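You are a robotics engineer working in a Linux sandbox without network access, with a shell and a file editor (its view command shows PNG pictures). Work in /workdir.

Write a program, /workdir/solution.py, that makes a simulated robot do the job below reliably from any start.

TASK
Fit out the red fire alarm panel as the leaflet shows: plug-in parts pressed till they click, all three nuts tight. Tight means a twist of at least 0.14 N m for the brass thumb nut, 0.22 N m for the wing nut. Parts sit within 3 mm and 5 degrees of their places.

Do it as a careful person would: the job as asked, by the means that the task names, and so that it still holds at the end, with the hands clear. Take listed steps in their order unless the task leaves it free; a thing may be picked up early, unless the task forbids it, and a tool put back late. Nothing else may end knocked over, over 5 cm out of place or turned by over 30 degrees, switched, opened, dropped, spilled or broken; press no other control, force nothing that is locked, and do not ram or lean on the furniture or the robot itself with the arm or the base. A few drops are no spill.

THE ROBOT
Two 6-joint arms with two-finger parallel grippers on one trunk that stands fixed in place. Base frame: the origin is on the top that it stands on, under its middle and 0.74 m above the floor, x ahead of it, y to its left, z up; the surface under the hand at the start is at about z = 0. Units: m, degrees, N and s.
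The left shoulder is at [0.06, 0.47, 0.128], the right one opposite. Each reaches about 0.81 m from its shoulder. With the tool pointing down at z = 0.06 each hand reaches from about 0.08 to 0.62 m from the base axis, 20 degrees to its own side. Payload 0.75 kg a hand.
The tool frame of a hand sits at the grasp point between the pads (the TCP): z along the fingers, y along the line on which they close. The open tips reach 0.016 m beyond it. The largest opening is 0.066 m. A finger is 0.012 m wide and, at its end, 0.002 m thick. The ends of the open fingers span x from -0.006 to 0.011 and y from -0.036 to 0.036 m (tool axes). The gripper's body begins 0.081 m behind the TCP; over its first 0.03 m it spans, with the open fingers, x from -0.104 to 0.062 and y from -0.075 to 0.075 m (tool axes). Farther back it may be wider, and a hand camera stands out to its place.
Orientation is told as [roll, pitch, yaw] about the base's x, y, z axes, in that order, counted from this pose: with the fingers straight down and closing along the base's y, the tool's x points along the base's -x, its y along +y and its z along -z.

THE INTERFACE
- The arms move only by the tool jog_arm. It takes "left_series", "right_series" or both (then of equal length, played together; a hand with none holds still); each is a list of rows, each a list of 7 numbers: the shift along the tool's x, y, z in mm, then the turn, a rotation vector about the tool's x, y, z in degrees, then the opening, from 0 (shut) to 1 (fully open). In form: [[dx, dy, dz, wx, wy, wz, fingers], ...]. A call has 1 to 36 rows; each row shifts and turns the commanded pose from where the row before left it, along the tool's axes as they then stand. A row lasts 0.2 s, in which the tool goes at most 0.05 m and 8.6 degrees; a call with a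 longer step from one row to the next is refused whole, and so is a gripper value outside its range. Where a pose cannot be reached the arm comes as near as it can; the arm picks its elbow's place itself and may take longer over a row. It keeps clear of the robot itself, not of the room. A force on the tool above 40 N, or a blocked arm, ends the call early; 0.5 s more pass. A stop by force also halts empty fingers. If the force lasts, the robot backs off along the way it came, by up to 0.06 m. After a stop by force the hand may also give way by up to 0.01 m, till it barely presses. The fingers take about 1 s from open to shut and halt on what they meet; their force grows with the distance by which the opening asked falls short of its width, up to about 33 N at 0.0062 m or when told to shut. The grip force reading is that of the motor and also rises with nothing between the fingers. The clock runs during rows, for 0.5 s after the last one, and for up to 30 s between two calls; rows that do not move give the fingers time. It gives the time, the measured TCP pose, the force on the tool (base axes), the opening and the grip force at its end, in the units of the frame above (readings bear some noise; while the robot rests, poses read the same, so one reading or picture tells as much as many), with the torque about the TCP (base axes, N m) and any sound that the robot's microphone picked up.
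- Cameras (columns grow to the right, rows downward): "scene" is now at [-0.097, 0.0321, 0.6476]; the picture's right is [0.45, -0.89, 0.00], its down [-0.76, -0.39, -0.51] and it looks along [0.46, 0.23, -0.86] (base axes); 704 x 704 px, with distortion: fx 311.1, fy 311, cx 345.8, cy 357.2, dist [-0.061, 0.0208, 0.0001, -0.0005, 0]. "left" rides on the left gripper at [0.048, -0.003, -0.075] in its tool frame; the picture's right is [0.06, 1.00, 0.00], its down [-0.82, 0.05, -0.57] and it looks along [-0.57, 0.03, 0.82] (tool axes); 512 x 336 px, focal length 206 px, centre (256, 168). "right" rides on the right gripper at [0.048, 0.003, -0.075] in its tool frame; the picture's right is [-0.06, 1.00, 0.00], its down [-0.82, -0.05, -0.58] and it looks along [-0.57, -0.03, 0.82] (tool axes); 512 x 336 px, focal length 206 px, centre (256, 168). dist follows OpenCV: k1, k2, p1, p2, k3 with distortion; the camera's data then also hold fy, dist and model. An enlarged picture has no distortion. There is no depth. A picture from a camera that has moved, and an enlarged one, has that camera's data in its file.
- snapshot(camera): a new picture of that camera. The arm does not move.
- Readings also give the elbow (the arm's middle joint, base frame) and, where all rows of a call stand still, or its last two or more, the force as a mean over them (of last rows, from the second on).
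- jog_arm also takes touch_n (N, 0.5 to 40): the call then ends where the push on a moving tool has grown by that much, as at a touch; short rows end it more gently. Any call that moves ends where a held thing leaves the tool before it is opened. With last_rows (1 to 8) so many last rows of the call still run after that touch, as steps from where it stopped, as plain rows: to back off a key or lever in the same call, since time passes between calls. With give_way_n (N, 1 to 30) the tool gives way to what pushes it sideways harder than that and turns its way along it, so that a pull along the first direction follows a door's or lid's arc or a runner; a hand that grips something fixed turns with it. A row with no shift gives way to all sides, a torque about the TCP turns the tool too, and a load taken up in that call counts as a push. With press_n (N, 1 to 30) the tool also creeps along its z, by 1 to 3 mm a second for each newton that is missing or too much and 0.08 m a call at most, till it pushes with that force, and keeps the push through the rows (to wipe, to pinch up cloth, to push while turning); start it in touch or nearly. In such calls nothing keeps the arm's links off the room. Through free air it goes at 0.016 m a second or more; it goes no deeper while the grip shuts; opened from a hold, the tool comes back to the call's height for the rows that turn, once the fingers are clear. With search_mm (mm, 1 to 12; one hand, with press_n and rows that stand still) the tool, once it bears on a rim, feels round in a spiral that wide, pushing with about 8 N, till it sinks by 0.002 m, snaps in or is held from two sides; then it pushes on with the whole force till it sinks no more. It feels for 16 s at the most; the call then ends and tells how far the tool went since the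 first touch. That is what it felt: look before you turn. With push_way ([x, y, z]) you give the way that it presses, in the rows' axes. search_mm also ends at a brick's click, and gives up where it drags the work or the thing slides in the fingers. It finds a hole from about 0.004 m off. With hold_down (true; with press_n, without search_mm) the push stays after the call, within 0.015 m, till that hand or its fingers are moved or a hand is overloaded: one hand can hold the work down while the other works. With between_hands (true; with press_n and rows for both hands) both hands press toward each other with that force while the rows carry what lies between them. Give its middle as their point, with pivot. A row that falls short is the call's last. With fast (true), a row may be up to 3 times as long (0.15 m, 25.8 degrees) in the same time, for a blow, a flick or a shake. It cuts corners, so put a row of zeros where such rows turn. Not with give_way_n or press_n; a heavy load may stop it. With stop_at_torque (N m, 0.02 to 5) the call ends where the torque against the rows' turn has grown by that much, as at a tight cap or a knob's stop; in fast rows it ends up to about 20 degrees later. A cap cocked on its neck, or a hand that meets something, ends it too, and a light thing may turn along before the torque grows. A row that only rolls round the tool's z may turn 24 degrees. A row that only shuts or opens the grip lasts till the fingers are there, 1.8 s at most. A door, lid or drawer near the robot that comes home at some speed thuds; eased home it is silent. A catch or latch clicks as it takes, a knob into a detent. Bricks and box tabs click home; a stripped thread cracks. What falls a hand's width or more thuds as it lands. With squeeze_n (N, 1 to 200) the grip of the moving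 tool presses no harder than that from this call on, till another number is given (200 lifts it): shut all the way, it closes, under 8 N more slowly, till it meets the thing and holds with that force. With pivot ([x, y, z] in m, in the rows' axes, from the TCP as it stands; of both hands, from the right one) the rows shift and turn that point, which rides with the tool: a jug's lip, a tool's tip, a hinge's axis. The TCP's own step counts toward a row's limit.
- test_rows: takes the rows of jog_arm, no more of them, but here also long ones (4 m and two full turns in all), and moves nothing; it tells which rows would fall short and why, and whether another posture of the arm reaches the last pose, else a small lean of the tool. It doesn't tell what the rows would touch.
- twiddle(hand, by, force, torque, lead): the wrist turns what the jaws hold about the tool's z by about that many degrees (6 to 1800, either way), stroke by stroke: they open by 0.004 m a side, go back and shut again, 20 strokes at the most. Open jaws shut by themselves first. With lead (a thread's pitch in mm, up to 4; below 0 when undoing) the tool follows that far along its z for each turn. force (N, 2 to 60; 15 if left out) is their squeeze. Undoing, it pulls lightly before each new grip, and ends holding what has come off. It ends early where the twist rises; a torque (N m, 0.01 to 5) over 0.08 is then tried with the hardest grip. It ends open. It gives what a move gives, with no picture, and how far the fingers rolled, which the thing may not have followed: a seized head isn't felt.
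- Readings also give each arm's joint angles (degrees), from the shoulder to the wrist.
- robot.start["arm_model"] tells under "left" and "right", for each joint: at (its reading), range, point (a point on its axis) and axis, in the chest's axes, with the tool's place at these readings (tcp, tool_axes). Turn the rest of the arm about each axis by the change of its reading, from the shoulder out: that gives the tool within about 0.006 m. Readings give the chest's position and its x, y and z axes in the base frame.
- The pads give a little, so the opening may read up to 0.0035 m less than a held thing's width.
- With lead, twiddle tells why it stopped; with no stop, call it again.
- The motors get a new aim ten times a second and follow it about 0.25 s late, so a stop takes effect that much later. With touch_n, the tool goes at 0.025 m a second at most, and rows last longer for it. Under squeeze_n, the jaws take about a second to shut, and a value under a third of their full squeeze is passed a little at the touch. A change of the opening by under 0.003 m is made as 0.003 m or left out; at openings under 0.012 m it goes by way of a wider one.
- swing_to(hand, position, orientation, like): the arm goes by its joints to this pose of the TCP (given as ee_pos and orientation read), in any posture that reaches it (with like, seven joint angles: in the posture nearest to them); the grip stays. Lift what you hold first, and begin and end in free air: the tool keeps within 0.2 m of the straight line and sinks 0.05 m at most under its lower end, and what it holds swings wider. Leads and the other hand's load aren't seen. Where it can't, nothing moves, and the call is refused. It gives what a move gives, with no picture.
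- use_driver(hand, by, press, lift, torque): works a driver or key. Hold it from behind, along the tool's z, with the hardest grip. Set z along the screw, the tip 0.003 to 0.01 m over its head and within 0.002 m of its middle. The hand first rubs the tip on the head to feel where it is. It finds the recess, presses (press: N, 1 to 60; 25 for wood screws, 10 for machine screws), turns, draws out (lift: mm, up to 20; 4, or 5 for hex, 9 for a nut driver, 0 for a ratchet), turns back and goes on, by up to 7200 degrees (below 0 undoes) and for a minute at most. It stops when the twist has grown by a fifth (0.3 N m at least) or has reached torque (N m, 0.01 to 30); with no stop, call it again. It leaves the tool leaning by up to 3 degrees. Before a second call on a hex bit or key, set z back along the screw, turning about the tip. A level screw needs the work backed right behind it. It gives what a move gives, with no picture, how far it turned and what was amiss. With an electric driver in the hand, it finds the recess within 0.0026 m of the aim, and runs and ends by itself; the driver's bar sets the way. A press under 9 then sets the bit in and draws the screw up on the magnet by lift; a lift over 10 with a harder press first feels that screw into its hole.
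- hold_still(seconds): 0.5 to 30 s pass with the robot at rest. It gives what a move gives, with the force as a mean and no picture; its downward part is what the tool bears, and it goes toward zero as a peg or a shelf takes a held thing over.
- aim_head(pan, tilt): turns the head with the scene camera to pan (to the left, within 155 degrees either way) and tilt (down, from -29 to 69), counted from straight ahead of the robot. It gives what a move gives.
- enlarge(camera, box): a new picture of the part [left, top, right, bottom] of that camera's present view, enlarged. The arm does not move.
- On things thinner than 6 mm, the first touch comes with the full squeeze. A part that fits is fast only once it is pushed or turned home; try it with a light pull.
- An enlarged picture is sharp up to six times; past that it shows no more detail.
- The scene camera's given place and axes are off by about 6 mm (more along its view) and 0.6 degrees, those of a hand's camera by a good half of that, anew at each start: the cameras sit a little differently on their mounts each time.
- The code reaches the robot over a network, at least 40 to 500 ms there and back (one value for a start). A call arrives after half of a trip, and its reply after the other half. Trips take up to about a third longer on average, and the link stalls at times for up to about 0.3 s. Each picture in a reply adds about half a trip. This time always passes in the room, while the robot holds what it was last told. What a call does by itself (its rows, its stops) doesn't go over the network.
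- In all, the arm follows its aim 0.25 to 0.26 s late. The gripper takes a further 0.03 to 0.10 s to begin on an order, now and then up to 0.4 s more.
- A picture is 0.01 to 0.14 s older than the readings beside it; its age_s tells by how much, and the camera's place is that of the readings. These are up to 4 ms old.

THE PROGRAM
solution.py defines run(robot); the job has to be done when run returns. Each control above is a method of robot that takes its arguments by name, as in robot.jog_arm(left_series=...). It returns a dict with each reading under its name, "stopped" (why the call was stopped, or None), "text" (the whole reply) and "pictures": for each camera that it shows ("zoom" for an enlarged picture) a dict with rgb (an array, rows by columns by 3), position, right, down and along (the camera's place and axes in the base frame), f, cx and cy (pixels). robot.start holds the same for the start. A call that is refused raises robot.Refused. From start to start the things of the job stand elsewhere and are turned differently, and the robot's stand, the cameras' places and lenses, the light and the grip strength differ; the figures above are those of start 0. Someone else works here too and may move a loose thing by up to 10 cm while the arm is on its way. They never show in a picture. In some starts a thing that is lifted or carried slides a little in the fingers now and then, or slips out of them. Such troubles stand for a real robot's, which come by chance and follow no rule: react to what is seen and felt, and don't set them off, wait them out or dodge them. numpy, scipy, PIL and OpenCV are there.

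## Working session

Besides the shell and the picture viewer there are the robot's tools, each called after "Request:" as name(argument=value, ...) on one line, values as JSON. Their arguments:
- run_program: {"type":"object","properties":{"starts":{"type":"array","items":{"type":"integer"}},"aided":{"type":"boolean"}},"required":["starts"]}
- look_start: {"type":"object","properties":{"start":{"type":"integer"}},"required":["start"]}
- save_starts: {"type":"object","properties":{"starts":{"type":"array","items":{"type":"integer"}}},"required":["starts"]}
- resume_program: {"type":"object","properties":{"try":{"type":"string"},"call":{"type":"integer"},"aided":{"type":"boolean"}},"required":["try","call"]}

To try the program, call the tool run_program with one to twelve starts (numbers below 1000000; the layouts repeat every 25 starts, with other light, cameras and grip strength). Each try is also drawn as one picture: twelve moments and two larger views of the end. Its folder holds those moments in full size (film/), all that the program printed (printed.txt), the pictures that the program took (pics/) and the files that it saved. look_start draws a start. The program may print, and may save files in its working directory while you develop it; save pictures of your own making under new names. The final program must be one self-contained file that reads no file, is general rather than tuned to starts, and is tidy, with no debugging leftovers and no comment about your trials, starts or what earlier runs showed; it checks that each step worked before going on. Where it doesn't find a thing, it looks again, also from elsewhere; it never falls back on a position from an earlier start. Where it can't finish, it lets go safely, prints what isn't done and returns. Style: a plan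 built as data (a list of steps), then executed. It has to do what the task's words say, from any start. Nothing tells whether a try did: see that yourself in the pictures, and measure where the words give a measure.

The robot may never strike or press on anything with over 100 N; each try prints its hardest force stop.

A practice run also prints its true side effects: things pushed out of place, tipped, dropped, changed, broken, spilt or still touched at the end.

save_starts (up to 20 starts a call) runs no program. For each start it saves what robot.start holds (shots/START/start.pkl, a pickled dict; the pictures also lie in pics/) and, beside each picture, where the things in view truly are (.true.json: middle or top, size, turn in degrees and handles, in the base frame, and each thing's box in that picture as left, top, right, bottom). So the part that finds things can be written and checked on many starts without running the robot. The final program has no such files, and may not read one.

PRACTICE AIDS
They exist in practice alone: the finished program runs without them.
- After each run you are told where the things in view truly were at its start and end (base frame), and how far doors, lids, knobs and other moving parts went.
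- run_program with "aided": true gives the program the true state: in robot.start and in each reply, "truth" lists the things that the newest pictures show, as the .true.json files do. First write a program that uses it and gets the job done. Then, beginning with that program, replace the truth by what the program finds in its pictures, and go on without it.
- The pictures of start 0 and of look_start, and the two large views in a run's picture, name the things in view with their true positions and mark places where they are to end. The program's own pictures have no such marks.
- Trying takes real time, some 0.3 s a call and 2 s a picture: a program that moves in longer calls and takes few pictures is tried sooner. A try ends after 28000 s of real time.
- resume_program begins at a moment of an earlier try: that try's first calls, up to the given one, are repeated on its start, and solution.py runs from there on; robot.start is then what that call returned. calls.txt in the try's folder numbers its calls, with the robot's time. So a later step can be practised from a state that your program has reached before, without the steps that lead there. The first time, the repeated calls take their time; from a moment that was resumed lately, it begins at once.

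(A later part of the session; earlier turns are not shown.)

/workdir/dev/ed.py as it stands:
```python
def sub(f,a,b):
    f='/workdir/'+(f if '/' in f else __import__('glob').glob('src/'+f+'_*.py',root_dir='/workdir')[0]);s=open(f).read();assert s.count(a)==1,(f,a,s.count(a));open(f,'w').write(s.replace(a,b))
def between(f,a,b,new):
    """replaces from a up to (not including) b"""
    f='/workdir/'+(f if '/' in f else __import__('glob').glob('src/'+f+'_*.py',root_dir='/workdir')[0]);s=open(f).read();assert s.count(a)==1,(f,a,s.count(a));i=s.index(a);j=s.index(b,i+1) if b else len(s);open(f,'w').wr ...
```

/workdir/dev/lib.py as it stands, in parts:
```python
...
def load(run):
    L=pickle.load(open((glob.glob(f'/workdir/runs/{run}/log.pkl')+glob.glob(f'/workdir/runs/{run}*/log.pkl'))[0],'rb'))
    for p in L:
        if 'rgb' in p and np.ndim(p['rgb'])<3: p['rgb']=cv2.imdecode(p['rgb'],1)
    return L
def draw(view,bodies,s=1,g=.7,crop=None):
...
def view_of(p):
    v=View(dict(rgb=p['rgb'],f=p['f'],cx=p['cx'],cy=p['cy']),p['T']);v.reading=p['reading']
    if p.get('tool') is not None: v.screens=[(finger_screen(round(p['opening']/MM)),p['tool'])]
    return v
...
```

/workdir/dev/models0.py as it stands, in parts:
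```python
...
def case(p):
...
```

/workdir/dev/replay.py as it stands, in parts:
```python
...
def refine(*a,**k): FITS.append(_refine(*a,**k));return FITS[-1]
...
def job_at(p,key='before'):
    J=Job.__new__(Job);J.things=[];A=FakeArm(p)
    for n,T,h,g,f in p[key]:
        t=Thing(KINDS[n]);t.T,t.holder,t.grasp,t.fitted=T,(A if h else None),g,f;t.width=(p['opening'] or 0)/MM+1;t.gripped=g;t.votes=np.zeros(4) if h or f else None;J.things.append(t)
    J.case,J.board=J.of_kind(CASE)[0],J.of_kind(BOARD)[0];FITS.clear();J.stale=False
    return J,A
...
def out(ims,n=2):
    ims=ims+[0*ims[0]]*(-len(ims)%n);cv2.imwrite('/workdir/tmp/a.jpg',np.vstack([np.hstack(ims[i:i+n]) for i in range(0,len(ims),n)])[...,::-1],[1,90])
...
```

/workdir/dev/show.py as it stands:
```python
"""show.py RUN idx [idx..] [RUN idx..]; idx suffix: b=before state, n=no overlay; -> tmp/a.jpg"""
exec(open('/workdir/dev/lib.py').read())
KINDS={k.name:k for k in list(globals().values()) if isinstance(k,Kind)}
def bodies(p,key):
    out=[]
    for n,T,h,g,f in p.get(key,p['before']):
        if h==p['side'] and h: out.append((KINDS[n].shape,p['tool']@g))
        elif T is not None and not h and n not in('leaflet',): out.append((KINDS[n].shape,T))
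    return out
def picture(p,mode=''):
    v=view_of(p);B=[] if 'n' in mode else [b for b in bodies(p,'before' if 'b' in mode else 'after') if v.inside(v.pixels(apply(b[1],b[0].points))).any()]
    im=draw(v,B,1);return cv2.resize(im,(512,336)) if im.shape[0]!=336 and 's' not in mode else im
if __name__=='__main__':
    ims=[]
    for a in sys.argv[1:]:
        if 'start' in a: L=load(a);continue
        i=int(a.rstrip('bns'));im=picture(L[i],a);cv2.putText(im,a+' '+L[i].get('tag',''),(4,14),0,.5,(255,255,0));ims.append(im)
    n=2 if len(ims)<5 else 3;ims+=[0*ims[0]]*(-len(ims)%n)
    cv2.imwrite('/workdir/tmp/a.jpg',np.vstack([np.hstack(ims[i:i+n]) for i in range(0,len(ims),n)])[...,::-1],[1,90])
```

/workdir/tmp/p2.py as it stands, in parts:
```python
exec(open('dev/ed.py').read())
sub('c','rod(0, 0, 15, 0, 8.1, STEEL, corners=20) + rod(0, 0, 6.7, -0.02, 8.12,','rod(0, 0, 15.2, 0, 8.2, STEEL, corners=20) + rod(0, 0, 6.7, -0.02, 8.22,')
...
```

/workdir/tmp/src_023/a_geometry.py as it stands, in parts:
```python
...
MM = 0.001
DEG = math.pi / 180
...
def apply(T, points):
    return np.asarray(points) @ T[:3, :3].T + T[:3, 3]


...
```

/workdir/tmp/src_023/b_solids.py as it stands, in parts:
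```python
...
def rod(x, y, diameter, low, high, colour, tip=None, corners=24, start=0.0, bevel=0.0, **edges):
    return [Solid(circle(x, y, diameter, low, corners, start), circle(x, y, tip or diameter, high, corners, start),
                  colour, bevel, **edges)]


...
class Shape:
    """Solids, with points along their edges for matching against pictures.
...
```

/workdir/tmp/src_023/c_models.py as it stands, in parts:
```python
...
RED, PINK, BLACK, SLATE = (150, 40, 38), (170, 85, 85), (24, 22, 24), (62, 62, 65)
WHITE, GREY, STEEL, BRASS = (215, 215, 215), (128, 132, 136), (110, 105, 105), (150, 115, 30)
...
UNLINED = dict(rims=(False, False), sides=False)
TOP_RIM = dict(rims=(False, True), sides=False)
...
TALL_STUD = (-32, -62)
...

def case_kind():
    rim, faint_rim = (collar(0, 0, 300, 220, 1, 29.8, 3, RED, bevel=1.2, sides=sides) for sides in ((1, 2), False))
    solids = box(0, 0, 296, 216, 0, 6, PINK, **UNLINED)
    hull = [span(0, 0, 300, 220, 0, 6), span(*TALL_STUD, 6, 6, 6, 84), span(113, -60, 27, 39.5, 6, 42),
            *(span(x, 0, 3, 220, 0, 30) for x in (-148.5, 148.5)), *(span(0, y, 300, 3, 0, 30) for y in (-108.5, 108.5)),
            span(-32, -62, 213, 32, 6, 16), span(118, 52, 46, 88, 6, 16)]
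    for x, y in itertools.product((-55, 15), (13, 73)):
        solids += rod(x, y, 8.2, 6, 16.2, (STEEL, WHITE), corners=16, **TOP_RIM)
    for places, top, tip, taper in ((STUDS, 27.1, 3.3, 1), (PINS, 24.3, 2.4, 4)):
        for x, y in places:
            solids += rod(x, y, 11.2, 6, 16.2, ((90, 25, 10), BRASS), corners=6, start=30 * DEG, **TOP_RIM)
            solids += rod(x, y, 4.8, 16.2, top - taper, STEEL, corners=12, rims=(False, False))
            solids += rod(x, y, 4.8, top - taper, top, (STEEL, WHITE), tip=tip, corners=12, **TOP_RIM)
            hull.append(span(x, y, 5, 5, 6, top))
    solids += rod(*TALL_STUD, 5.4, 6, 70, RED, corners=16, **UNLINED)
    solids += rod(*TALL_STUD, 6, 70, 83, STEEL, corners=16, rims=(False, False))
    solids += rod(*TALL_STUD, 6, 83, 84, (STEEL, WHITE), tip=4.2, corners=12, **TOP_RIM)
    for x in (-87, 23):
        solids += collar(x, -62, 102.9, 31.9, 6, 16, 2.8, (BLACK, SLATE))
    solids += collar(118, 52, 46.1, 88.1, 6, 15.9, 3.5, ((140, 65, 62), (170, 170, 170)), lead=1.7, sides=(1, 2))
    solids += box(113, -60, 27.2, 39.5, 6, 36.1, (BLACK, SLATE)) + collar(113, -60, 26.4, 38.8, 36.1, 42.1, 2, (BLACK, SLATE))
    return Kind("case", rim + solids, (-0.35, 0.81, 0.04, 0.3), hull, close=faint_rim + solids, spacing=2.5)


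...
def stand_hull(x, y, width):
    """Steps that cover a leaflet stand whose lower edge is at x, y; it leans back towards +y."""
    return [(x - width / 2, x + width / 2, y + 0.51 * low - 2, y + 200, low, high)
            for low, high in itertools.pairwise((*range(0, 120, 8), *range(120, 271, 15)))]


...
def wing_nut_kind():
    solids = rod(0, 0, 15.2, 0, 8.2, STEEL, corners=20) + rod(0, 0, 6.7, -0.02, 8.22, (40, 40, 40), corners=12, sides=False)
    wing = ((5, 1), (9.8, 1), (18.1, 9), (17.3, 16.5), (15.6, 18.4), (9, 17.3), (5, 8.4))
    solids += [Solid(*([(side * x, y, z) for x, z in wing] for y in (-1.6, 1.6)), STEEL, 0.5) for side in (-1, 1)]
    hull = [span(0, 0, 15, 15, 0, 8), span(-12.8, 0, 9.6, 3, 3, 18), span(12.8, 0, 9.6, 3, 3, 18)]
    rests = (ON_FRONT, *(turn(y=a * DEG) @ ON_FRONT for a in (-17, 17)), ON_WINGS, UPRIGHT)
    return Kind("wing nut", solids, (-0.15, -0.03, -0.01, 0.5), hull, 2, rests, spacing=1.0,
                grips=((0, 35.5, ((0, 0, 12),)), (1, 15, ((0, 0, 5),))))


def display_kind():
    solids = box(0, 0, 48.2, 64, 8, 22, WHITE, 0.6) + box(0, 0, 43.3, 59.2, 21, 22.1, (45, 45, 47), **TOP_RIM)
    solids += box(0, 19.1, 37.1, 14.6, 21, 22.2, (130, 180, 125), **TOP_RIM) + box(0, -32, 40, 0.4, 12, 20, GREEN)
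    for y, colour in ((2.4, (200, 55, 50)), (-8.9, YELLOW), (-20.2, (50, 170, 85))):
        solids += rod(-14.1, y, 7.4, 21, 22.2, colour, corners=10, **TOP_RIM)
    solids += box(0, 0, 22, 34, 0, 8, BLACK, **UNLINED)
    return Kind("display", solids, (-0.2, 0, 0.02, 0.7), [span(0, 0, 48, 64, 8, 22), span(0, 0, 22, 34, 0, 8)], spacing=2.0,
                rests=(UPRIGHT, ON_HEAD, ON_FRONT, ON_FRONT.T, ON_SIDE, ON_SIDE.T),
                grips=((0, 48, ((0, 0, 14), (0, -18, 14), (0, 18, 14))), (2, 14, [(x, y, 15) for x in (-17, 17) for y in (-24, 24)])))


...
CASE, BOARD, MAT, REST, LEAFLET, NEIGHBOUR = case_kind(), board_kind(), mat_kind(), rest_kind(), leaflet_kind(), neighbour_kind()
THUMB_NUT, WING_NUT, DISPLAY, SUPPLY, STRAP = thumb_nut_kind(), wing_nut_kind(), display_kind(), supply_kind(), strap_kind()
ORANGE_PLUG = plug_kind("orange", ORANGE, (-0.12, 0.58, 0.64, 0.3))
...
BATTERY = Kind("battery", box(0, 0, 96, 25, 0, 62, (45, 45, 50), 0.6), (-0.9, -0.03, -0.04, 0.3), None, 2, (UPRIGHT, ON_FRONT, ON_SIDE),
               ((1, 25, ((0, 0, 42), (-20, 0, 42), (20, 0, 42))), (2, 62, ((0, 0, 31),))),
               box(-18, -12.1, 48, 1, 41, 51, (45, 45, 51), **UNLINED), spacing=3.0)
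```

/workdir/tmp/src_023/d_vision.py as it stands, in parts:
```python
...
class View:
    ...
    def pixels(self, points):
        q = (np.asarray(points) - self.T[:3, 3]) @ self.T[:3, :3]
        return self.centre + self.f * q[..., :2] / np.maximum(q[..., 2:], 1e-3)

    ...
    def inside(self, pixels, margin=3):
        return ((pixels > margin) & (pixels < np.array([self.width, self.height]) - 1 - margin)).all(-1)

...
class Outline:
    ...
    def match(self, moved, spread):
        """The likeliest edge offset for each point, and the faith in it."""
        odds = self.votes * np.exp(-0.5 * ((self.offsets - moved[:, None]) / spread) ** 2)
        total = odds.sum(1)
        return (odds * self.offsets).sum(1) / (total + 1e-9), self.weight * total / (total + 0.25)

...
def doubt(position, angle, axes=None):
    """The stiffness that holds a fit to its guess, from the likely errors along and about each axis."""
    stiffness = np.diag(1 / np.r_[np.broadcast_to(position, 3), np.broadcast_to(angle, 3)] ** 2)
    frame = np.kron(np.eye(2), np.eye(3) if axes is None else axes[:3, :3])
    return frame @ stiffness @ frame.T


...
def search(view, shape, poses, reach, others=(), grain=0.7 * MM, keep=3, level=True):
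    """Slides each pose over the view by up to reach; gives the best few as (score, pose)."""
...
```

```bash
cd /workdir; grep -B22 -m1 "TROUBLE the relay" runs/023_start37/trace.txt | cut -c1-150; grep -B14 -A8 -m1 "TROUBLE the left arm" runs/023_start43/trace.txt | cut -c1-170;  grep -B24 -m1 "TROUBLE the strap" runs/023_start43/trace.txt | cut -c1-150; python3 dev/show.py 023_start37 162 163 163n 023_start43 271 281 282
```

```text
   1130s l n=1 d=[-0.2  0.3 -7.5] err=[ 0.1 -0.3 -0.5  0.2  0.1  0. ] F=[ 1.  -3.5  5.4]   
   1131s l n=1 d=[-0.4  0.4 -6.3] err=[-0.2  0.1  0.7  0.2  0.1  0.1] F=[ 2.5 -4.5  4.4]   
   1132s l n=1 d=[-0.3  0.4 -6.6] err=[-0.5  0.6 -2.6  0.6  0.3  0.1] F=[-2.1  6.9  3.6]   
   grip 0 -> 18.9 27.0 moved [ 0.6 -1.2 -0.  -0.2 -0.2  0.1] 
   1135s l n=5 d=[-0.1  0.5 37.5] err=[-0.1  0.5 -2.5  0.5  0.2  0. ] F=[ 1.4  2.1 -8.7]   
  held #160 [0.67] [-0.8 -0.1  0.2  0.2 -0.6 -0.1] o=18.9
 route relay l seat  cost 0.3 w=20 cpu 93
 * insert
   1139s l n=11 d=[113.3 272.5   1.1] err=[-1.8 -1.3 -1.4  0.2 -0.1  0. ] F=[ 2.  -2.3  5.8]   
   1140s swing moved [0.7 0.8 0.1] bias was [ 0.3  0.1 -0.3 -0.2  0.4  0.4] 
  held #161 [0.65] [ 0.1  0.  -0.1 -0.1 -0.2  0.1] o=18.9
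   marks [35. 35.  0.  0.] [41. 41.  0.  0.] 
  panel #161 [(0.62, 468)] [ 0.3  1.   0.5 -0.3 -0.   0.1]
   1142s l n=3 d=[  2.1   1.8 -11.7] err=[ 0.7  0.4  1.5 -0.2 -0.  -0.1] F=[ 2.4 -2.9  6. ]   
  held #162 [0.66] [ 0.  -0.1 -0.1  0.1 -0.2  0.1] o=18.9
  panel #162 [(0.61, 881)] [-0.1 -0.   0.  -0.2 -0.1 -0. ]
   1143s l n=1 d=[-0.9 -0.4 -3.4] err=[-0.1 -0.1 -0.9  0.   0.   0.4] F=[ 3.4 -1.7  5.7]   
   1144s l n=1 d=[-0.  -0.4 -2.5] err=[-0.1 -0.4 -0.   0.2 -0.1 -0.3] F=[ 4.2 -0.8  5.2]   
   1144s l n=1 d=[-0.2  0.5 -2.9] err=[-0.2  0.2 -0.4  0.2  0.2 -0.1] F=[ 0.9 -1.8  4.6]   
   1145s l n=1 d=[ 0.5 -0.4 -1.3] err=[ 0.2 -0.3  0.5 -0.1 -0.1 -0.2] F=[ 4.  -3.   9.5]   
   1147s l n=1 d=[ 0.   0.1 -0.2] err=[ 0.   0.1  2.3  0.  -0.   0. ] F=[ 4.  -3.8 18.2] push=2  
  held #163 [0.73] [ 0.2 -0.  -0.7 -0.  -0.2 -0.4] o=18.9
TROUBLE the relay did not enter its seat #163 [0.73]
  panel #95 [(0.6, 645)] [ 0.1 -0.2 -0.2  0.2  0.  -0.1]
   701s l n=1 d=[-1.5  2.  -3.9] err=[-0.1  0.8 -1.5  0.   0.1 -0.2] F=[ 17.  -17.   -0.1]   
   702s l n=1 d=[ 0.2 -0.3 -0.5] err=[-0.   0.5  1.9  0.   0.1 -0.2] F=[ 15.4 -17.2   0.1]   
   703s l n=1 d=[ 0.  -0.2 -2.7] err=[ 0.   0.3 -0.7 -0.2 -0.   0.2] F=[ 15.9 -16.6  -0.7]   
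   704s l n=1 d=[ 0.  -0.7 -0.7] err=[ 0.1 -0.6  1.7 -0.   0.   0.2] F=[ 13.9 -16.    0.3]   
   705s l n=1 d=[-2.3  0.5 -2.5] err=[-2.2 -0.  -2.5  0.2  0.2 -0.1] F=[ 14.2 -15.9  -3.2]   
   706s l n=1 d=[-0.7 -0.1 -0.1] err=[-0.7 -0.1  2.4  0.  -0.1  0. ] F=[ 1.3 -1.9 11.1] push=2  
  held #96 [0.74] [ 0.2 -0.5 -0.3  1.3  0.1 -0.3] o=11.8
  entered h 6.0 tilt 2
   708s l n=1 d=[ 0.  -0.2 -0.3] err=[ 0.  -0.2  0.7 -0.1 -0.1 -0.1] F=[ 5.4 -6.8 19.9] push=7  
   709s l n=1 d=[ 0.1 -0.  -0.2] err=[ 0.1 -0.   0.8 -0.1 -0.1  0. ] F=[ 5.  -5.9 29.7] push=12  
   710s l n=1 d=[ 0.2  0.1 -0.4] err=[ 0.2  0.1  0.6 -0.   0.  -0. ] F=[ 3.7 -4.1 34. ] push=16  
   !! stopped in row 2 (left hand): the force on the tool passed its limit at 40 N (the readings are from after the stop); the commanded pose is now the measured one [] [
   711s l n=1 d=[0.2 0.  0.2] err=[ 0.2  0.   1.2 -0.   0.   0. ] F=[ 4.5 -5.7  3.4] push=18 stopped in row 2 (left hand): the force on the tool passed its limit at 40 N 
TROUBLE the left arm was stopped: stopped in row 2 (left hand): the force on the tool passed its limit at 40 N (the readings are from after the stop); the commanded pose 
 * recover
   grip 0 -> 11.8 33.2 moved [0. 0. 0. 0. 0. 0.] 
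   713s swing moved [-0.3  0.2  1.5] bias was [-0.1 -0.2  0.2  0.1 -0.2 -0.2] 
   714s l n=1 d=[-0.  -0.   1.5] err=[-0.  -0.   1.5  0.  -0.1  0. ] F=[ 8.4 -9.4  1.8]   
   716s l n=5 d=[ 0.1 -0.2 30. ] err=[ 0.1 -0.2  0.   0.1  0.1  0.1] F=[ 0.1  0.5 -8.1]   
 route orange plug l seat  cost 1.6 w=13 cpu 63
 * insert
   717s l n=2 d=[ 3.6  0.3 -6. ] err=[ 0.9 -0.1  0.8 -0.3 -0.1 -0.2] F=[-14.9  15.7  -3.2]   
   1970s l n=5 d=[-0.7  1.5 36.9] err=[-0.7  1.5 -3.1  0.3 -0.1 -0. ] F=[ 1.9 -1.5 -8.8]   
  held #279 [0.76] [ 0.3 -0.6 -0.2  0.5 -0.1  0.4] o=32.6
 route strap l seat  cost 1.2 w=33 cpu 215
 * insert
   1974s l n=9 d=[-217.3   48.4   60.3] err=[ 1.4 -0.4 -0.9  0.3  0.2 -0.4] F=[  8.8 -11.1  -1.4]   
   1975s swing moved [ 0.   0.3 -1.1] bias was [-0.1 -0.2  0.1 -0.  -0.2 -0.3] 
  held #280 [0.8] [ 0.7  0.2 -1.  -0.8  0.2  0.2] o=32.6
  panel #280 [(0.68, 161), (0.68, 21)] [ 0.3  0.9 -0.2  0.  -0.1 -0.2]
   1977s l n=3 d=[  0.1  -0.2 -15.2] err=[ 0.7 -0.1 -1.2  0.4 -0.  -0. ] F=[-0.2 -1.9  5.6]   
  held #281 [0.77] [-0.  -0.   0.  -0.  -0.1  0. ] o=32.6
  panel #281 [(0.68, 295), (0.61, 45)] [-0.3 -0.2  0.  -0.  -0.1 -0. ]
   1978s l n=1 d=[-0.6  0.3 -3.5] err=[ 0.2  0.3 -1.   0.2  0.1  0.1] F=[ 2.1 -1.4  5.6]   
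   1979s l n=1 d=[-1.4 -0.6 -2. ] err=[-1.1 -0.3 -1.3  0.   0.   0. ] F=[ 3.2 -2.1  4.6]   
   1980s l n=1 d=[ 1.2  0.4 -0.3] err=[ 0.1  0.1 -0.2 -0.1 -0.1 -0.2] F=[ 0.5 -0.1  4.5]   
   1981s l n=1 d=[ 0.5 -1.1 -0.5] err=[ 0.6 -1.   1.4 -0.3 -0.3 -0.2] F=[-1.6  5.6  6.9]   
   1982s l n=1 d=[ 0.  -0.4 -0.2] err=[ 0.7 -1.4  1.4 -0.3 -0.2 -0. ] F=[ 2.4 -0.4  7.4]   
   1983s l n=1 d=[-0.1  0.1 -0.1] err=[ 0.5 -1.3  1.1 -0.4 -0.2  0. ] F=[-2.5  0.4  4.8]   
   1984s l n=1 d=[-0.1  0.2  0. ] err=[ 0.4 -1.1  1.1 -0.6 -0.   0.1] F=[-0.7 -1.7  3.4]   
   1985s l n=1 d=[-0.1 -0.2 -0.3] err=[-0.1 -0.2  2.2 -0.1 -0.  -0. ] F=[ 0.9 -0.7  9.4] push=2  
   !! stopped in row 2 (left hand): it sank and bears again, or is held from two sides; the commanded pose is now the measured one [] [285.9  66.4  81
   1989s swing moved [-0.2  0.1  0.1] bias was [ 0.1 -0.3  0.1 -0.4 -0.1  0.4] 
   felt [ -0.2  -1.  -12.2  -0.3  -0.2  -0.1] ('stopped in row 2 (left hand): it sank and bears again, or is held from two sides; the commanded pose i
   1991s l n=1 d=[ 0.4 -0.2 -0.3] err=[ 0.4 -0.2  2.2 -0.3 -0.2 -0.2] F=[ 1.  -1.  10.9] push=2  
  held #282 [0.82] [ -7.4   0.4 -11.7   0.4 -13.5  -0.7] o=32.6
TROUBLE the strap did not enter its seat #282 [0.82]
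```

View /workdir/tmp/a.jpg

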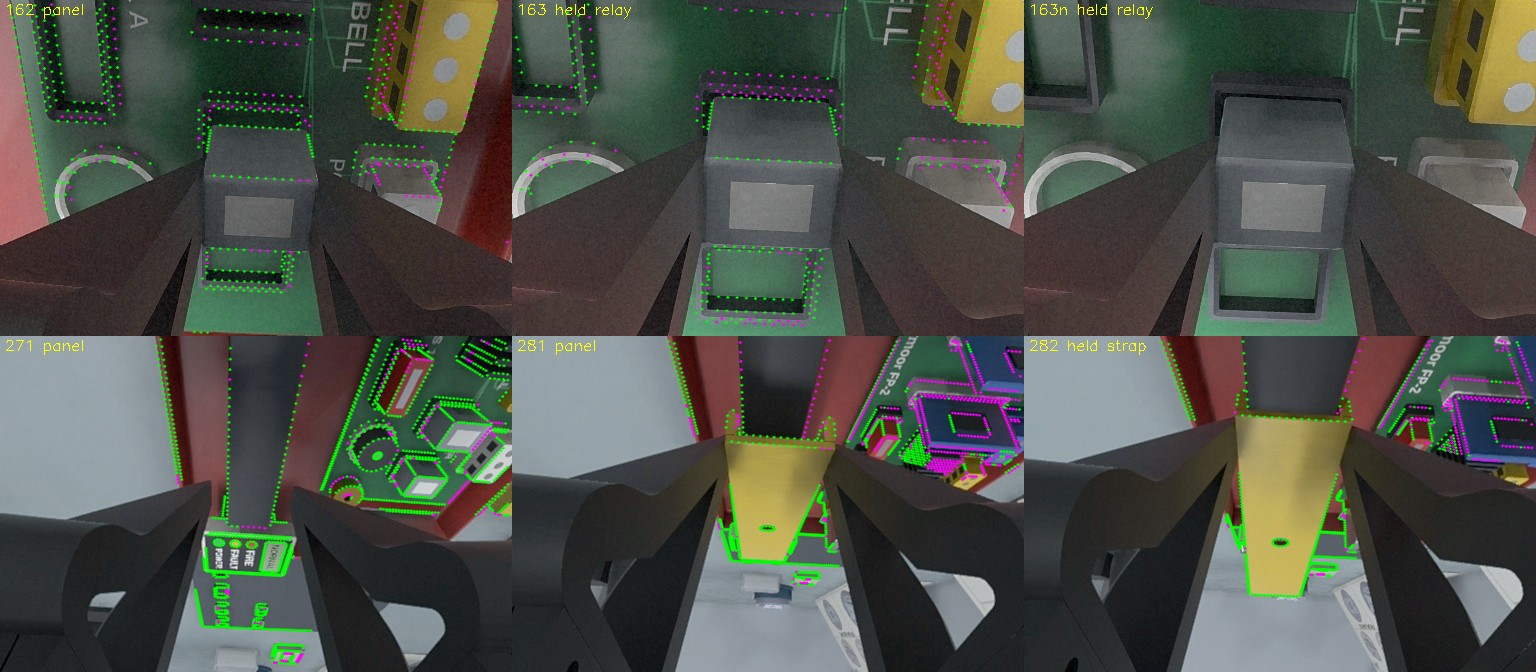

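```bash
cd /workdir; python3 - <<'E'
import glob,re,collections,numpy as np
S=collections.defaultdict(list);H=collections.defaultdict(list);F=collections.Counter();N=collections.Counter()
for f in glob.glob('runs/021_*/trace.txt')+glob.glob('runs/023_*/trace.txt'):
    k=None;first=0
    for l in open(f):
        if l.startswith(' route'): k=re.match(r' route (.*?) [lr] ',l)[1]
        if l.startswith(' * insert'): N[k]+=1
        if l.startswith('   felt'): F[k]+=1
        m=re.match(r'  held #(\d+) \[(.*?)\]',l)
        if m and m[2]: s=max(map(float,m[2].split(',')));S[k].append((s,f[5:16],m[1]))
        m=re.match(r'  entered h (\S+)',l)
        if m: H[k].append(float(m[1]))
for k in S:
    s=sorted(S[k]);print(k,len(s),np.percentile([x[0] for x in s],(5,50)).round(2),[(a,b[1:3]+b[-2:],c) for a,b,c in s[:5] if a<.45],'| h',np.percentile(H[k],(0,10,50,90,100)).round(1),'felt',F[k],'/',N[k])
E
```

```text
circuit board 92 [0.58 0.66] [] | h [-0.9 -0.6 -0.2  0.3  0.4] felt 0 / 22
thumb nut 187 [0.51 0.7 ] [(0.44, '2114', '81')] | h [3.4 4.2 4.7 5.5 6. ] felt 0 / 44
orange plug 178 [0.59 0.71] [] | h [-0.5 -0.1  1.6  3.6  6. ] felt 2 / 22
blue plug 156 [0.58 0.71] [] | h [-0.1  0.2  1.3  3.4  3.9] felt 0 / 21
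yellow plug 154 [0.59 0.72] [] | h [-0.3  0.   2.   3.1  5.7] felt 1 / 22
white plug 183 [0.35 0.51] [(0.25, '2113', '138'), (0.31, '2327', '149'), (0.33, '2113', '141'), (0.33, '2332', '156'), (0.34, '2113', '140')] | h [-0.1  0.6  2.5  4.1  5.1] felt 1 / 22
card 178 [0.57 0.69] [] | h [0.2 3.8 5.8 6.8 8. ] felt 0 / 42
relay 325 [0.47 0.69] [(0.29, '2120', '179'), (0.34, '2332', '180'), (0.36, '2342', '185'), (0.39, '2122', '188'), (0.4, '2345', '191')] | h [0.5 1.1 1.5 2.  4.4] felt 5 / 45
buzzer 84 [0.64 0.7 ] [] | h [-1.1 -1.   0.3  2.   3.4] felt 1 / 21
fuse 294 [0.64 0.77] [] | h [-0.4  0.6  3.7  5.   5.1] felt 5 / 43
display 93 [0.65 0.76] [] | h [-0.8 -0.5  0.4  1.3  1.3] felt 3 / 21
power supply 93 [0.74 0.84] [] | h [-0.8 -0.7 -0.3  0.   0.2] felt 1 / 21
battery 148 [0.6  0.78] [(0.44, '2120', '278')] | h [-1.7 -0.9 -0.3  0.8  1.4] felt 1 / 37
strap 97 [0.69 0.79] [] | h [0.  1.  1.3 1.9 2.5] felt 5 / 24
wing nut 144 [0.22 0.58] [(0.14, '2345', '304'), (0.16, '2345', '300'), (0.16, '2345', '301'), (0.16, '2345', '303'), (0.16, '2345', '305')] | h [-0.9  3.5  6.2  7.7  8.4] felt 3 / 22
```

```bash
cd /workdir; for f in runs/019_*/trace.txt runs/020_*/trace.txt runs/021_*/trace.txt runs/023_*/trace.txt; do awk -v f=${f:5:11} '/^ route/{r=$2" "$3} /^ \* /{a=$2} /^   [0-9]+s .* n=.*held thing left/{sub(/F=.*stopped in/,"");sub(/\(.*hand.*/,"");print f,r,a,$0} /^TROUBLE.*not in the fingers/{print f,r,a,$0}' $f; done | cut -c1-170
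```

```text
019_start1/ display r insert    1896s r n=21 d=[-67.2 167.4  15.5] err=[ 41.3 -47.5  -4.6  -0.6  -0.2 -37.1]  row 17 
019_start3/ power supply pick    1986s l n=5 d=[ 0.1  1.9 39.3] err=[ 0.1  1.9 -0.7  0.2  0.  -0.1]  row 6 
019_start5/ thumb nut pick    474s r n=5 d=[ 0.7 -0.1 39. ] err=[ 0.7 -0.1 -1.   0.1  0.6 -0. ]  row 6 
020_start0/ wing nut pick TROUBLE the wing nut is not in the fingers #78 [0.55, 0.55, 0.55]
020_start5/ strap r insert    253s r n=11 d=[-72.   20.7  40.8] err=[146.9 -70.3 -17.2  -0.4   0.5   0.8]  row 4 
021_start14 wing nut insert    2333s r n=1 d=[12.8 -0.2  0.4] err=[12.5 -0.2  0.5  0.9 -1.  -0.6]  row 1 
021_start18 power supply pick    1967s l n=5 d=[ 0.5 -0.  39.1] err=[ 0.5 -0.  -0.9 -0.1 -0.1  0. ]  row 6 
021_start20 battery l insert    2468s l n=6 d=[ -0.9  -0.7 -64.5] err=[-0.2 -0.4 -0.2 -0.2 -0.2 -0. ]  row 7 
021_start20 wing nut set_down    2832s r n=42 d=[-115.    35.9   11. ] err=[224.4  42.8  22.2  15.4 -16.2 148.1]  row 13 
021_start20 wing nut insert    3067s l n=1 d=[-1.   0.7 -5.8] err=[-1.   0.7 -3.3  0.5  0.5  0.1]  row 3 
021_start23 wing nut pick    1792s r n=5 d=[ 0.3 -0.3 34.2] err=[ 0.3 -0.3 -5.8 -0.1  0.   0.2]  row 4 
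023_start27 power supply insert    1904s l n=17 d=[ 31.4 -36.   40.8] err=[-183.6  107.    31.4   -1.3    3.5   69. ]  row 5 
023_start33 power supply insert    1971s l n=16 d=[-59.3 -65.8  35.2] err=[87.8 59.8 23.2  1.2  0.1 50.5]  row 6 
```

```bash
cd /workdir; cat src/i_survey.py | sed -n '42,255p'
```

```text
    @property
    def blocks(self):
        return blocks(self.T, self.kind.hull)


def placed(things):
    return [thing for thing in things if thing.T is not None and not thing.holder]


def bodies_near(things, point, reach=0.07):
    return [t.body for t in placed(things) if norm(t.middle - point) < reach + norm(t.kind.size) / 2]


def ground_at(things, point):
    """The height of what a loose part at this spot would lie on."""
    levels = [0.0]
    for thing in placed(things):
        if thing.kind in SUPPORTS and (np.abs(apply(inverse(thing.T), point)[:2]) < thing.kind.hull[0, 3:5]).all():
            levels.append(thing.T[2, 3] + 2 * thing.kind.hull[0, 5])
    return max(levels)


class Survey:
    CELL, LEVEL, CORNER, CELLS = 1.5 * MM, 0.01, np.array([-0.02, -0.64]), (489, 1060)
    GOOD, FAIR, SURE = 0.33, 0.42, 0.52

    def __init__(self, views, things):
        self.views, self.things = views, things
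        self.points = self.point(np.moveaxis(np.indices(self.CELLS, np.float32), 0, -1))
        self.source, margin = np.full(self.CELLS, -1, np.int8), np.zeros(self.CELLS, np.float32)
        tones = np.zeros((*self.CELLS, 3), np.float32)
        for i, view in enumerate(views):
            pixels = view.pixels(self.points)
            inside = np.minimum(pixels, np.array([view.width, view.height]) - 1 - pixels).min(2)
            better = (inside > margin) & (view.depth(self.points) > 0.03) & ~view.behind(view.screens, pixels, 9)
            tones[better], margin[better], self.source[better] = view.sample(view.tones, pixels)[better], inside[better], i
        self.seen = cv2.erode((self.source >= 0).astype(np.uint8), np.ones((5, 5))) > 0
        self.edges = edge_maps(tones, 0.012 + views[0].grain)
        bare = self.seen & ~self.covered(placed(things)) & (np.abs(self.points[..., 0] - 0.3) < 0.25)
        self.bench = np.median(tones[bare if bare.any() else self.seen], axis=0)
        self.tints = self.tint(tones)

    def point(self, cells):
        flat = self.CORNER.astype(np.float32) + np.float32(self.CELL) * cells
        return np.concatenate([flat, np.full_like(flat[..., :1], self.LEVEL)], -1)

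    def tint(self, tones):
        return (tones - self.bench) @ np.array([[1 / 3, 1, 0], [1 / 3, -1, 1], [1 / 3, 0, -1]], np.float32)

    def paint(self, outlines, filled):
        """The cells onto which the cameras see these sets of points."""
        result = np.zeros(self.CELLS, bool)
        for i, view in enumerate(self.views):
            mask, eye = np.zeros(self.CELLS, np.uint8), view.T[:3, 3]
            for points in outlines:
                flat = eye + (points - eye) * ((eye[2] - self.LEVEL) / np.maximum(eye[2] - points[:, 2:], 0.05))
                cells = np.rint((flat[:, :2] - self.CORNER) / self.CELL).astype(np.int32)
                if filled:
                    cv2.fillConvexPoly(mask, cv2.convexHull(cells[:, ::-1]), 1)
                else:
                    mask[tuple(cells[((cells >= 0) & (cells < self.CELLS)).all(1)].T)] = 1
            result |= (self.source == i) & (mask if filled else cv2.dilate(mask, np.ones((4, 4)))).astype(bool)
        return result

    def covered(self, things):
        return self.paint(corners_of(np.vstack([ROBOT_BLOCKS, *(thing.blocks for thing in things)])), True)

    def enclosure(self, free):
        """How far each cell is ringed, at the distance of a small part's outline, by edges."""
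        sides = []
        for k, edges in enumerate(self.edges):
            way = np.array([math.cos(k * math.pi / 8), math.sin(k * math.pi / 8)])

            def stroke(start, end):
                ends = (tuple(int(round(v)) for v in 11 + at) for at in (start, end))
                return cv2.line(np.zeros((23, 23), np.uint8), *ends, 1)

            along = stroke(3 * way[::-1] * (1, -1), 3 * way[::-1] * (-1, 1))[8:15, 8:15].astype(np.float32)
            edges = cv2.filter2D(edges * free, -1, along / along.sum())
            sides.append([cv2.dilate(edges, stroke(4 * sign * way, 10.5 * sign * way), borderValue=0) for sign in (-1, 1)])
        rings = [(sum(four) - np.maximum.reduce(four)) / 3 for four in (sides[k] + sides[k + 4] for k in range(4))]
        return cv2.GaussianBlur(np.maximum.reduce(rings), (0, 0), 2)

    def oddness(self, free):
        """How much each cell differs from the bench, or from the flat thing, that lies beneath it."""
        zones, result = np.zeros(self.CELLS, np.int8), np.zeros(self.CELLS, np.float32)
        for i, thing in enumerate((t for t in placed(self.things) if t.kind in SUPPORTS), 1):
            zones[self.paint(corners_of(thing.blocks[:1]), True)] = i
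        for i in np.unique(zones[free]):
            plain = zone = free & (zones == i)
            for limit in (0.3, 0.12, 0.12):
                share = cv2.blur(plain.astype(np.float32), (45, 45))[..., None] + 1e-4
                change = np.linalg.norm(self.tints - cv2.blur(self.tints * plain[..., None], (45, 45)) / share, axis=2)
                plain = zone & (change < limit)
            result[zone] = (change ** 4 / (change ** 4 + 0.11 ** 4))[zone]
        return result

    @staticmethod
    def likeness(kind, tints):
        """How well tints go with a kind of thing; where it glares, its colour is washed out."""
        leeway = np.array([kind.tint[3], *[0.06 + 0.17 * norm(kind.tint[1:3])] * 2], np.float32)
        usual = [kind.tint[:3], kind.tint[:3] * (1, 0.2, 0.65) + (0.7, 0, 0)][:1 + (kind is THUMB_NUT)]
        return np.exp(-0.5 * np.min([(((tints - tint.astype(np.float32)) / leeway) ** 2).sum(-1) for tint in usual], 0))

    def cue(self, kind, free):
        """For each cell, how likely a thing of this kind is there, and for a flat one how it would be turned."""
        alike, texture = self.likeness(kind, self.tints), np.maximum.reduce(self.edges)
        if kind.size.max() < CARD.size.max():
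            unlined = ~self.paint([apply(t.T, t.kind.shape.points) for t in placed(self.things) if t.kind in SUPPORTS], False)
            odd = np.abs(cv2.GaussianBlur(alike * self.oddness(free & unlined), (0, 0), 6))
            return np.sqrt(odd) * (self.enclosure(free & unlined) + 0.01) * free, None
        if kind in (SUPPLY, DISPLAY, BATTERY, CARD):
            marks = np.sqrt(alike) * texture if kind in (SUPPLY, DISPLAY) else alike
            return cv2.GaussianBlur(marks * free, (0, 0), kind.size.max() / 5 / self.CELL) * free, None
        marks = np.where(free, texture if kind is LEAFLET else np.sqrt(alike), 0.3 * (kind is REST))
        coarse = cv2.resize(marks, None, fx=1 / 3, fy=1 / 3, interpolation=cv2.INTER_AREA)
        half = kind.size[:2] * (1, 2.8 if kind is LEAFLET else 1) / 2
        reach = int(norm(half + 0.02) / self.CELL / 3)
        grid = np.moveaxis(np.indices((2 * reach + 1,) * 2) - reach, 0, -1) * 3 * self.CELL
        yaws, matches = (np.arange(-98, -81, 4) if kind in FACING_ROBOT else np.arange(0, 180, 4)) * DEG, []
        for yaw in yaws:
            beyond = (np.abs(grid @ turn(z=yaw)[:2, :2]) - half).max(2)
            template = (beyond < 0) - 1.0 * ((beyond > 0) & (beyond < 0.02))
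            matches.append(cv2.filter2D(coarse, -1, template.astype(np.float32), borderType=cv2.BORDER_CONSTANT))
        return tuple(cv2.resize(m, self.CELLS[::-1], interpolation=cv2.INTER_NEAREST)
                     for m in (np.max(matches, 0), yaws[np.argmax(matches, 0)]))

    def best_views(self, point):
        return sorted(self.views, key=lambda v: -np.min([p := v.pixels(point), (v.width, v.height) - p]))

    def settle(self, kind, T, others):
        """Fits a thing from a rough pose; its score counts edges and colour."""
        radius, leaning = norm(kind.size) / 2, kind is BOARD or np.abs(T[2, :3]).max() < math.cos(3 * DEG)
        views = self.best_views(apply(T, kind.middle))
        views = [view for view in views if norm(view.T[:3, 3] - views[0].T[:3, 3]) < MM][:1 if radius < 0.1 else 2]
        tips = 4 * DEG if leaning or radius < 0.045 else 0.4 * DEG
        stiffness = doubt((0.01, 0.01, 6 * MM if leaning and radius > 0.03 else 1.5 * MM), (tips, tips, 0.2))
        fit = refine(views, kind.shape, T, stiffness, others, (4, 2.2, 1.3) if radius < 0.06 else (9, 5, 2.5, 1.3))
        fit.score -= borrowed(views[0], kind.shape, fit.T, others) if kind.grips else 0
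        spots = apply(fit.T, kind.middle + kind.size * np.random.default_rng(0).uniform(-0.45, 0.45, (150, 3)))
        pixels = views[0].pixels(spots)
        pixels = pixels[views[0].inside(pixels)]
        pixels = pixels[views[0].cast(pixels, [(kind.shape, fit.T), *others])[1] == 0]
        alike = self.likeness(kind, self.tint(views[0].sample(views[0].tones, pixels))) if len(pixels) > 20 else [0]
        fit.score *= min(1.0, float(np.percentile(alike, 75)) / 0.5) ** 0.5
        return fit

    def locate(self, kind, spot, view, yaw, anyhow):
        """The best fit of a thing near a spot of the map, lying as it mostly does or anyhow."""
        others = [] if kind is CASE else bodies_near(self.things, spot)
        radius, poses = norm(kind.size) / 2, []
        for rest in kind.rests if anyhow or kind in (THUMB_NUT, WING_NUT) else kind.rests[:1]:
            ground = 8 * MM if kind is BOARD else 0 if yaw is not None else ground_at(self.things, spot)
            height = apply(kind.resting(rest, 0, 0, ground), kind.middle)[2]
            x, y, _ = view.on_level(view.pixels(spot), min(height, 0.015) if kind in SUPPORTS else height)
            whole = 360 / max(kind.turns if abs(rest[2, 2]) > 0.9 else 1, 2 if kind.marked or kind in FACING_ROBOT else 1)
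            if yaw is None:
                yaws = np.arange(0, whole, 15 if radius < 0.03 else 10) * DEG
            else:
                yaws = yaw + np.add.outer(np.arange(0, whole, 180), (-3, 0, 3)).ravel() * DEG
            poses += [kind.resting(turn(z=a) @ rest, x, y, ground) for a in yaws]
        reach, grain = min(12 * MM + 0.3 * radius, 0.03), max(0.9 * MM, radius / 40)
        starts = search(view, kind.shape, poses, reach, others, grain, keep=4 if yaw is None else 2)
        starts = [T for score, T in starts if score > 0.8 * starts[0][0]]
        if kind is BOARD:
            starts = [T @ turn(y=a * DEG) for T in starts[:1] for a in (0, 7, -7)] + starts[1:]
        fit = max((self.settle(kind, T, others) for T in starts), key=lambda f: f.score, default=Fit(None))
        if anyhow and kind.grips and 0.15 < fit.score < self.SURE:
            fit = fit_leaning(view, kind.shape, fit, lambda T: self.settle(kind, T, others), others, grain)
        return fit

    def confirm(self, thing):
        """Checks that a thing is still about where it was; forgets its place if it is not."""
        kind, view, T, thing.T = thing.kind, self.best_views(thing.middle)[0], thing.T, None
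        others = [] if kind in SUPPORTS else bodies_near(self.things, T[:3, 3])
        starts = search(view, kind.shape, [T], 5 * MM + 0.06 * kind.size.max(), others, 1.2 * MM, keep=1)
        fit = self.settle(kind, starts[0][1], others) if starts else Fit(None)
        thing.T, thing.last_seen = fit.T if fit.score > self.GOOD else None, T

    def spots(self, kind, anywhere):
        """Where to look for a thing of this kind, the likeliest first: (point, view, yaw)."""
        beneath = () if kind in SUPPORTS else SUPPORTS if anywhere else (MAT, REST)
        free = self.seen & ~self.covered([t for t in placed(self.things) if t.kind not in beneath])
        for centre in [t for t in placed(self.things) if t.kind in (CASE, LEAFLET) and kind is not NEIGHBOUR][-1:]:
            free &= np.abs(self.points[..., 1] - centre.T[1, 3]) < WORKPLACE_HALF_WIDTH
        cue, yaws = self.cue(kind, free)
        apart = int(np.clip(0.3 * kind.size.max(), 0.012, 0.035) / self.CELL)
        if yaws is None:
            cue = cue * (cue == cv2.dilate(cue, np.ones((apart, apart))))
        while cue.max() > 0:
            cell = np.unravel_index(cue.argmax(), cue.shape)
            cv2.circle(cue, (int(cell[1]), int(cell[0])), apart, 0, -1)
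            yield self.points[cell].astype(float), self.views[self.source[cell]], None if yaws is None else yaws[cell]

    def find(self, thing, least_score, anywhere=False, tries=None):
        """Looks for a thing where and how it mostly lies, or else in every way."""
        kind, best = thing.kind, Fit(None, least_score)
        enough = self.FAIR if kind in (*SUPPORTS, NEIGHBOUR) else self.SURE
        for spot, view, yaw in itertools.islice(self.spots(kind, anywhere), tries or (9 if anywhere else 5)):
            fit = self.locate(kind, spot, view, yaw, anywhere)
            if fit.score > best.score:
                middle = apply(fit.T, kind.middle)
                fit.score -= 0.08 * sum(norm(p - middle) < 0.014 for p in thing.misses)
                taken = any(norm(t.middle - middle) < 0.012 for t in placed(self.things) if t.kind not in SUPPORTS)
                best = fit if fit.score > best.score and not taken else best
            if best.T is not None and best.score > enough:
                break
        thing.T, thing.votes, thing.examined = best.T, None, False
```

```bash
cd /workdir; python3 - <<'E'
exec(open('dev/ed.py').read())
sub('c','''    solids += rod(*TALL_STUD, 5.4, 6, 70, RED, corners=16, **UNLINED)
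    solids += rod(*TALL_STUD, 6, 70, 83, STEEL, corners=16, rims=(False, False))
    solids += rod(*TALL_STUD, 6, 83, 84, (STEEL, WHITE), tip=4.2, corners=12, **TOP_RIM)
''','''    solids += rod(*TALL_STUD, 5.4, 6, 70, RED, corners=16, **UNLINED) + stud_end()
''')
sub('c','''def case_kind():''','''def stud_end():
    """The part of the tall stud that stands out over the batteries."""
    return (rod(*TALL_STUD, 6, 70, 83, STEEL, corners=16, rims=(False, False))
            + rod(*TALL_STUD, 6, 83, 84, (STEEL, WHITE), tip=4.2, corners=12, **TOP_RIM))


def case_kind():''')
sub('c','''THUMB_NUT, WING_NUT, DISPLAY, SUPPLY, STRAP = thumb''','''STUD_END = Shape(stud_end(), 0.6)
THUMB_NUT, WING_NUT, DISPLAY, SUPPLY, STRAP = thumb''')
sub('c','(1, 15, ((0, 0, 5),))','(1, 15, ((0, 0, 6),))')
sub('c','''                grips=((0, 48, ((0, 0, 14), (0, -18, 14), (0, 18, 14))), (2, 14, [(x, y, 15) for x in (-17, 17) for y in (-24, 24)])))''',
'''                grips=((0, 48, [(0, y, 14) for y in (0, -18, 18)]), (1, 64, [(x, 0, 16) for x in (0, -15, 15)]),
                       (2, 14, [(x, y, 15) for x in (-17, 17) for y in (-24, 24)])))''')
sub('c','y + 0.51 * low - 2, y + 200','y + 0.52 * low - 1, y + 200')
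sub('c','(*range(0, 120, 8), *range(120, 271, 15))','(*range(0, 120, 6), *range(120, 271, 15))')
E
cat > tmp/t54.py <<'E'
exec(open('/workdir/dev/replay.py').read())
ims=[]
for d in sorted(glob.glob('/workdir/runs/023_*')+glob.glob('/workdir/runs/021_*')):
    run=os.path.basename(d);L=load(run)
    for i,p in enumerate(L):
        wn=p.get('tag')=='panel' and any(n=='wing nut' and h for n,T,h,g,f in p['before']) and L[i-1].get('tag')!='panel'
        st=p.get('tag')=='seated' and any(n=='strap' and f for n,T,h,g,f in p['before']) and not any(n=='wing nut' and f for n,T,h,g,f in p['before'])
        if not (wn or st): continue
        J,A=job_at(p,'after');v=view_of(p);T=J.case.T
        v.screens+=[(t.shape,p['tool']@t.grasp) for t in J.things if t.holder]
        others=[t.body for t in J.things if t.fitted and t.kind in (STRAP,BATTERY)]
        if not v.inside(v.pixels(apply(T,STUD_END.middle)[None]))[0]: continue
        S=doubt((2*MM,2*MM,.3*MM),.02*DEG)
        fits=[refine([v],STUD_END,s,S,others,(3,1.5,.9),T) for _,s in search(v,STUD_END,[T],5*MM,others,.4*MM,keep=2)]
        if not fits: continue
        f=max(fits,key=lambda f:f.score)
        print(run,i,'wn' if wn else 'st',[round(x.score,2) for x in fits],f.count,(apply(f.T,STUD_END.middle)-apply(T,STUD_END.middle))*1000)
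        c=v.pixels(apply(f.T,STUD_END.middle));im=draw(v,[(STUD_END,f.T)],3)
        ims.append(cv2.getRectSubPix(im,(190,190),tuple(map(float,c*3))))
out(ims[:40],8)
E
python3 tmp/t54.py
```

```text
021_start13 284 st [0.77, 0.77] 44 [-0.022 -0.244 -0.011]
021_start14 276 st [0.74, 0.74] 43 [-0.086  0.053  0.007]
021_start14 302 wn [0.35, 0.3] 39 [ 0.277 -2.263 -0.041]
021_start16 322 st [0.69, 0.69] 44 [-0.058  0.023  0.017]
021_start16 346 wn [0.45, 0.45] 44 [ 2.288  1.225 -0.022]
021_start17 301 st [0.67, 0.69] 44 [-0.039  0.287  0.022]
021_start17 325 wn [0.56, 0.57] 42 [2.083 0.611 0.004]
021_start18 364 st [0.69, 0.69] 41 [ 0.269  0.362 -0.005]
021_start20 294 st [0.58, 0.6] 42 [ 0.046  0.076 -0.016]
021_start20 354 wn [0.61, 0.55] 41 [ 0.812  0.004 -0.091]
021_start21 288 st [0.73, 0.73] 44 [-0.026  0.015 -0.018]
021_start21 312 wn [0.82, 0.82] 44 [-0.191  0.03   0.023]
021_start22 293 st [0.7, 0.7] 44 [ 0.005  0.173 -0.007]
021_start22 327 wn [0.48, 0.4] 40 [ 1.409  0.08  -0.036]
021_start23 273 st [0.76, 0.76] 44 [ 0.004 -0.03  -0.011]
021_start23 292 wn [0.82, 0.82] 44 [ 0.466 -0.077  0.01 ]
023_start24 269 st [0.63, 0.63] 46 [ 0.148 -0.064  0.011]
023_start24 281 wn [0.72, 0.72] 46 [-0.086 -0.076  0.023]
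023_start32 294 st [0.73, 0.73] 47 [-0.008  0.387  0.017]
023_start37 280 st [0.7, 0.62] 43 [ 0.003  0.433 -0.001]
023_start37 298 wn [0.58, 0.59] 40 [-0.013  0.024  0.035]
023_start37 301 wn [0.81, 0.81] 43 [-0.262 -0.061  0.006]
023_start39 259 st [0.71, 0.71] 40 [-0.215  0.133  0.011]
023_start39 271 wn [0.62, 0.65] 22 [-0.26  -2.637 -0.001]
023_start40 304 st [0.6, 0.6] 42 [0.027 0.028 0.026]
023_start41 319 st [0.75, 0.76] 46 [ 0.077 -0.055  0.018]
023_start41 361 wn [0.73, 0.72] 39 [-0.325 -0.037  0.015]
023_start42 393 st [0.67, 0.67] 44 [ 0.141 -0.184  0.013]
023_start42 421 wn [0.47, 0.38] 37 [ 0.506  0.056 -0.003]
023_start43 298 st [0.71, 0.7] 39 [ 0.06   0.111 -0.002]
023_start43 304 wn [0.71, 0.61] 42 [-0.116  0.018  0.032]
023_start44 280 st [0.64, 0.67] 48 [ 0.005 -0.138 -0.021]
023_start45 283 st [0.8, 0.8] 45 [ 0.107  0.122 -0.006]
023_start45 297 wn [0.42, 0.43] 43 [ 1.572  0.404 -0.058]
023_start45 300 wn [0.51, 0.52] 42 [1.772 1.    0.007]
023_start45 303 wn [0.41, 0.36] 42 [1.342 0.495 0.012]
```

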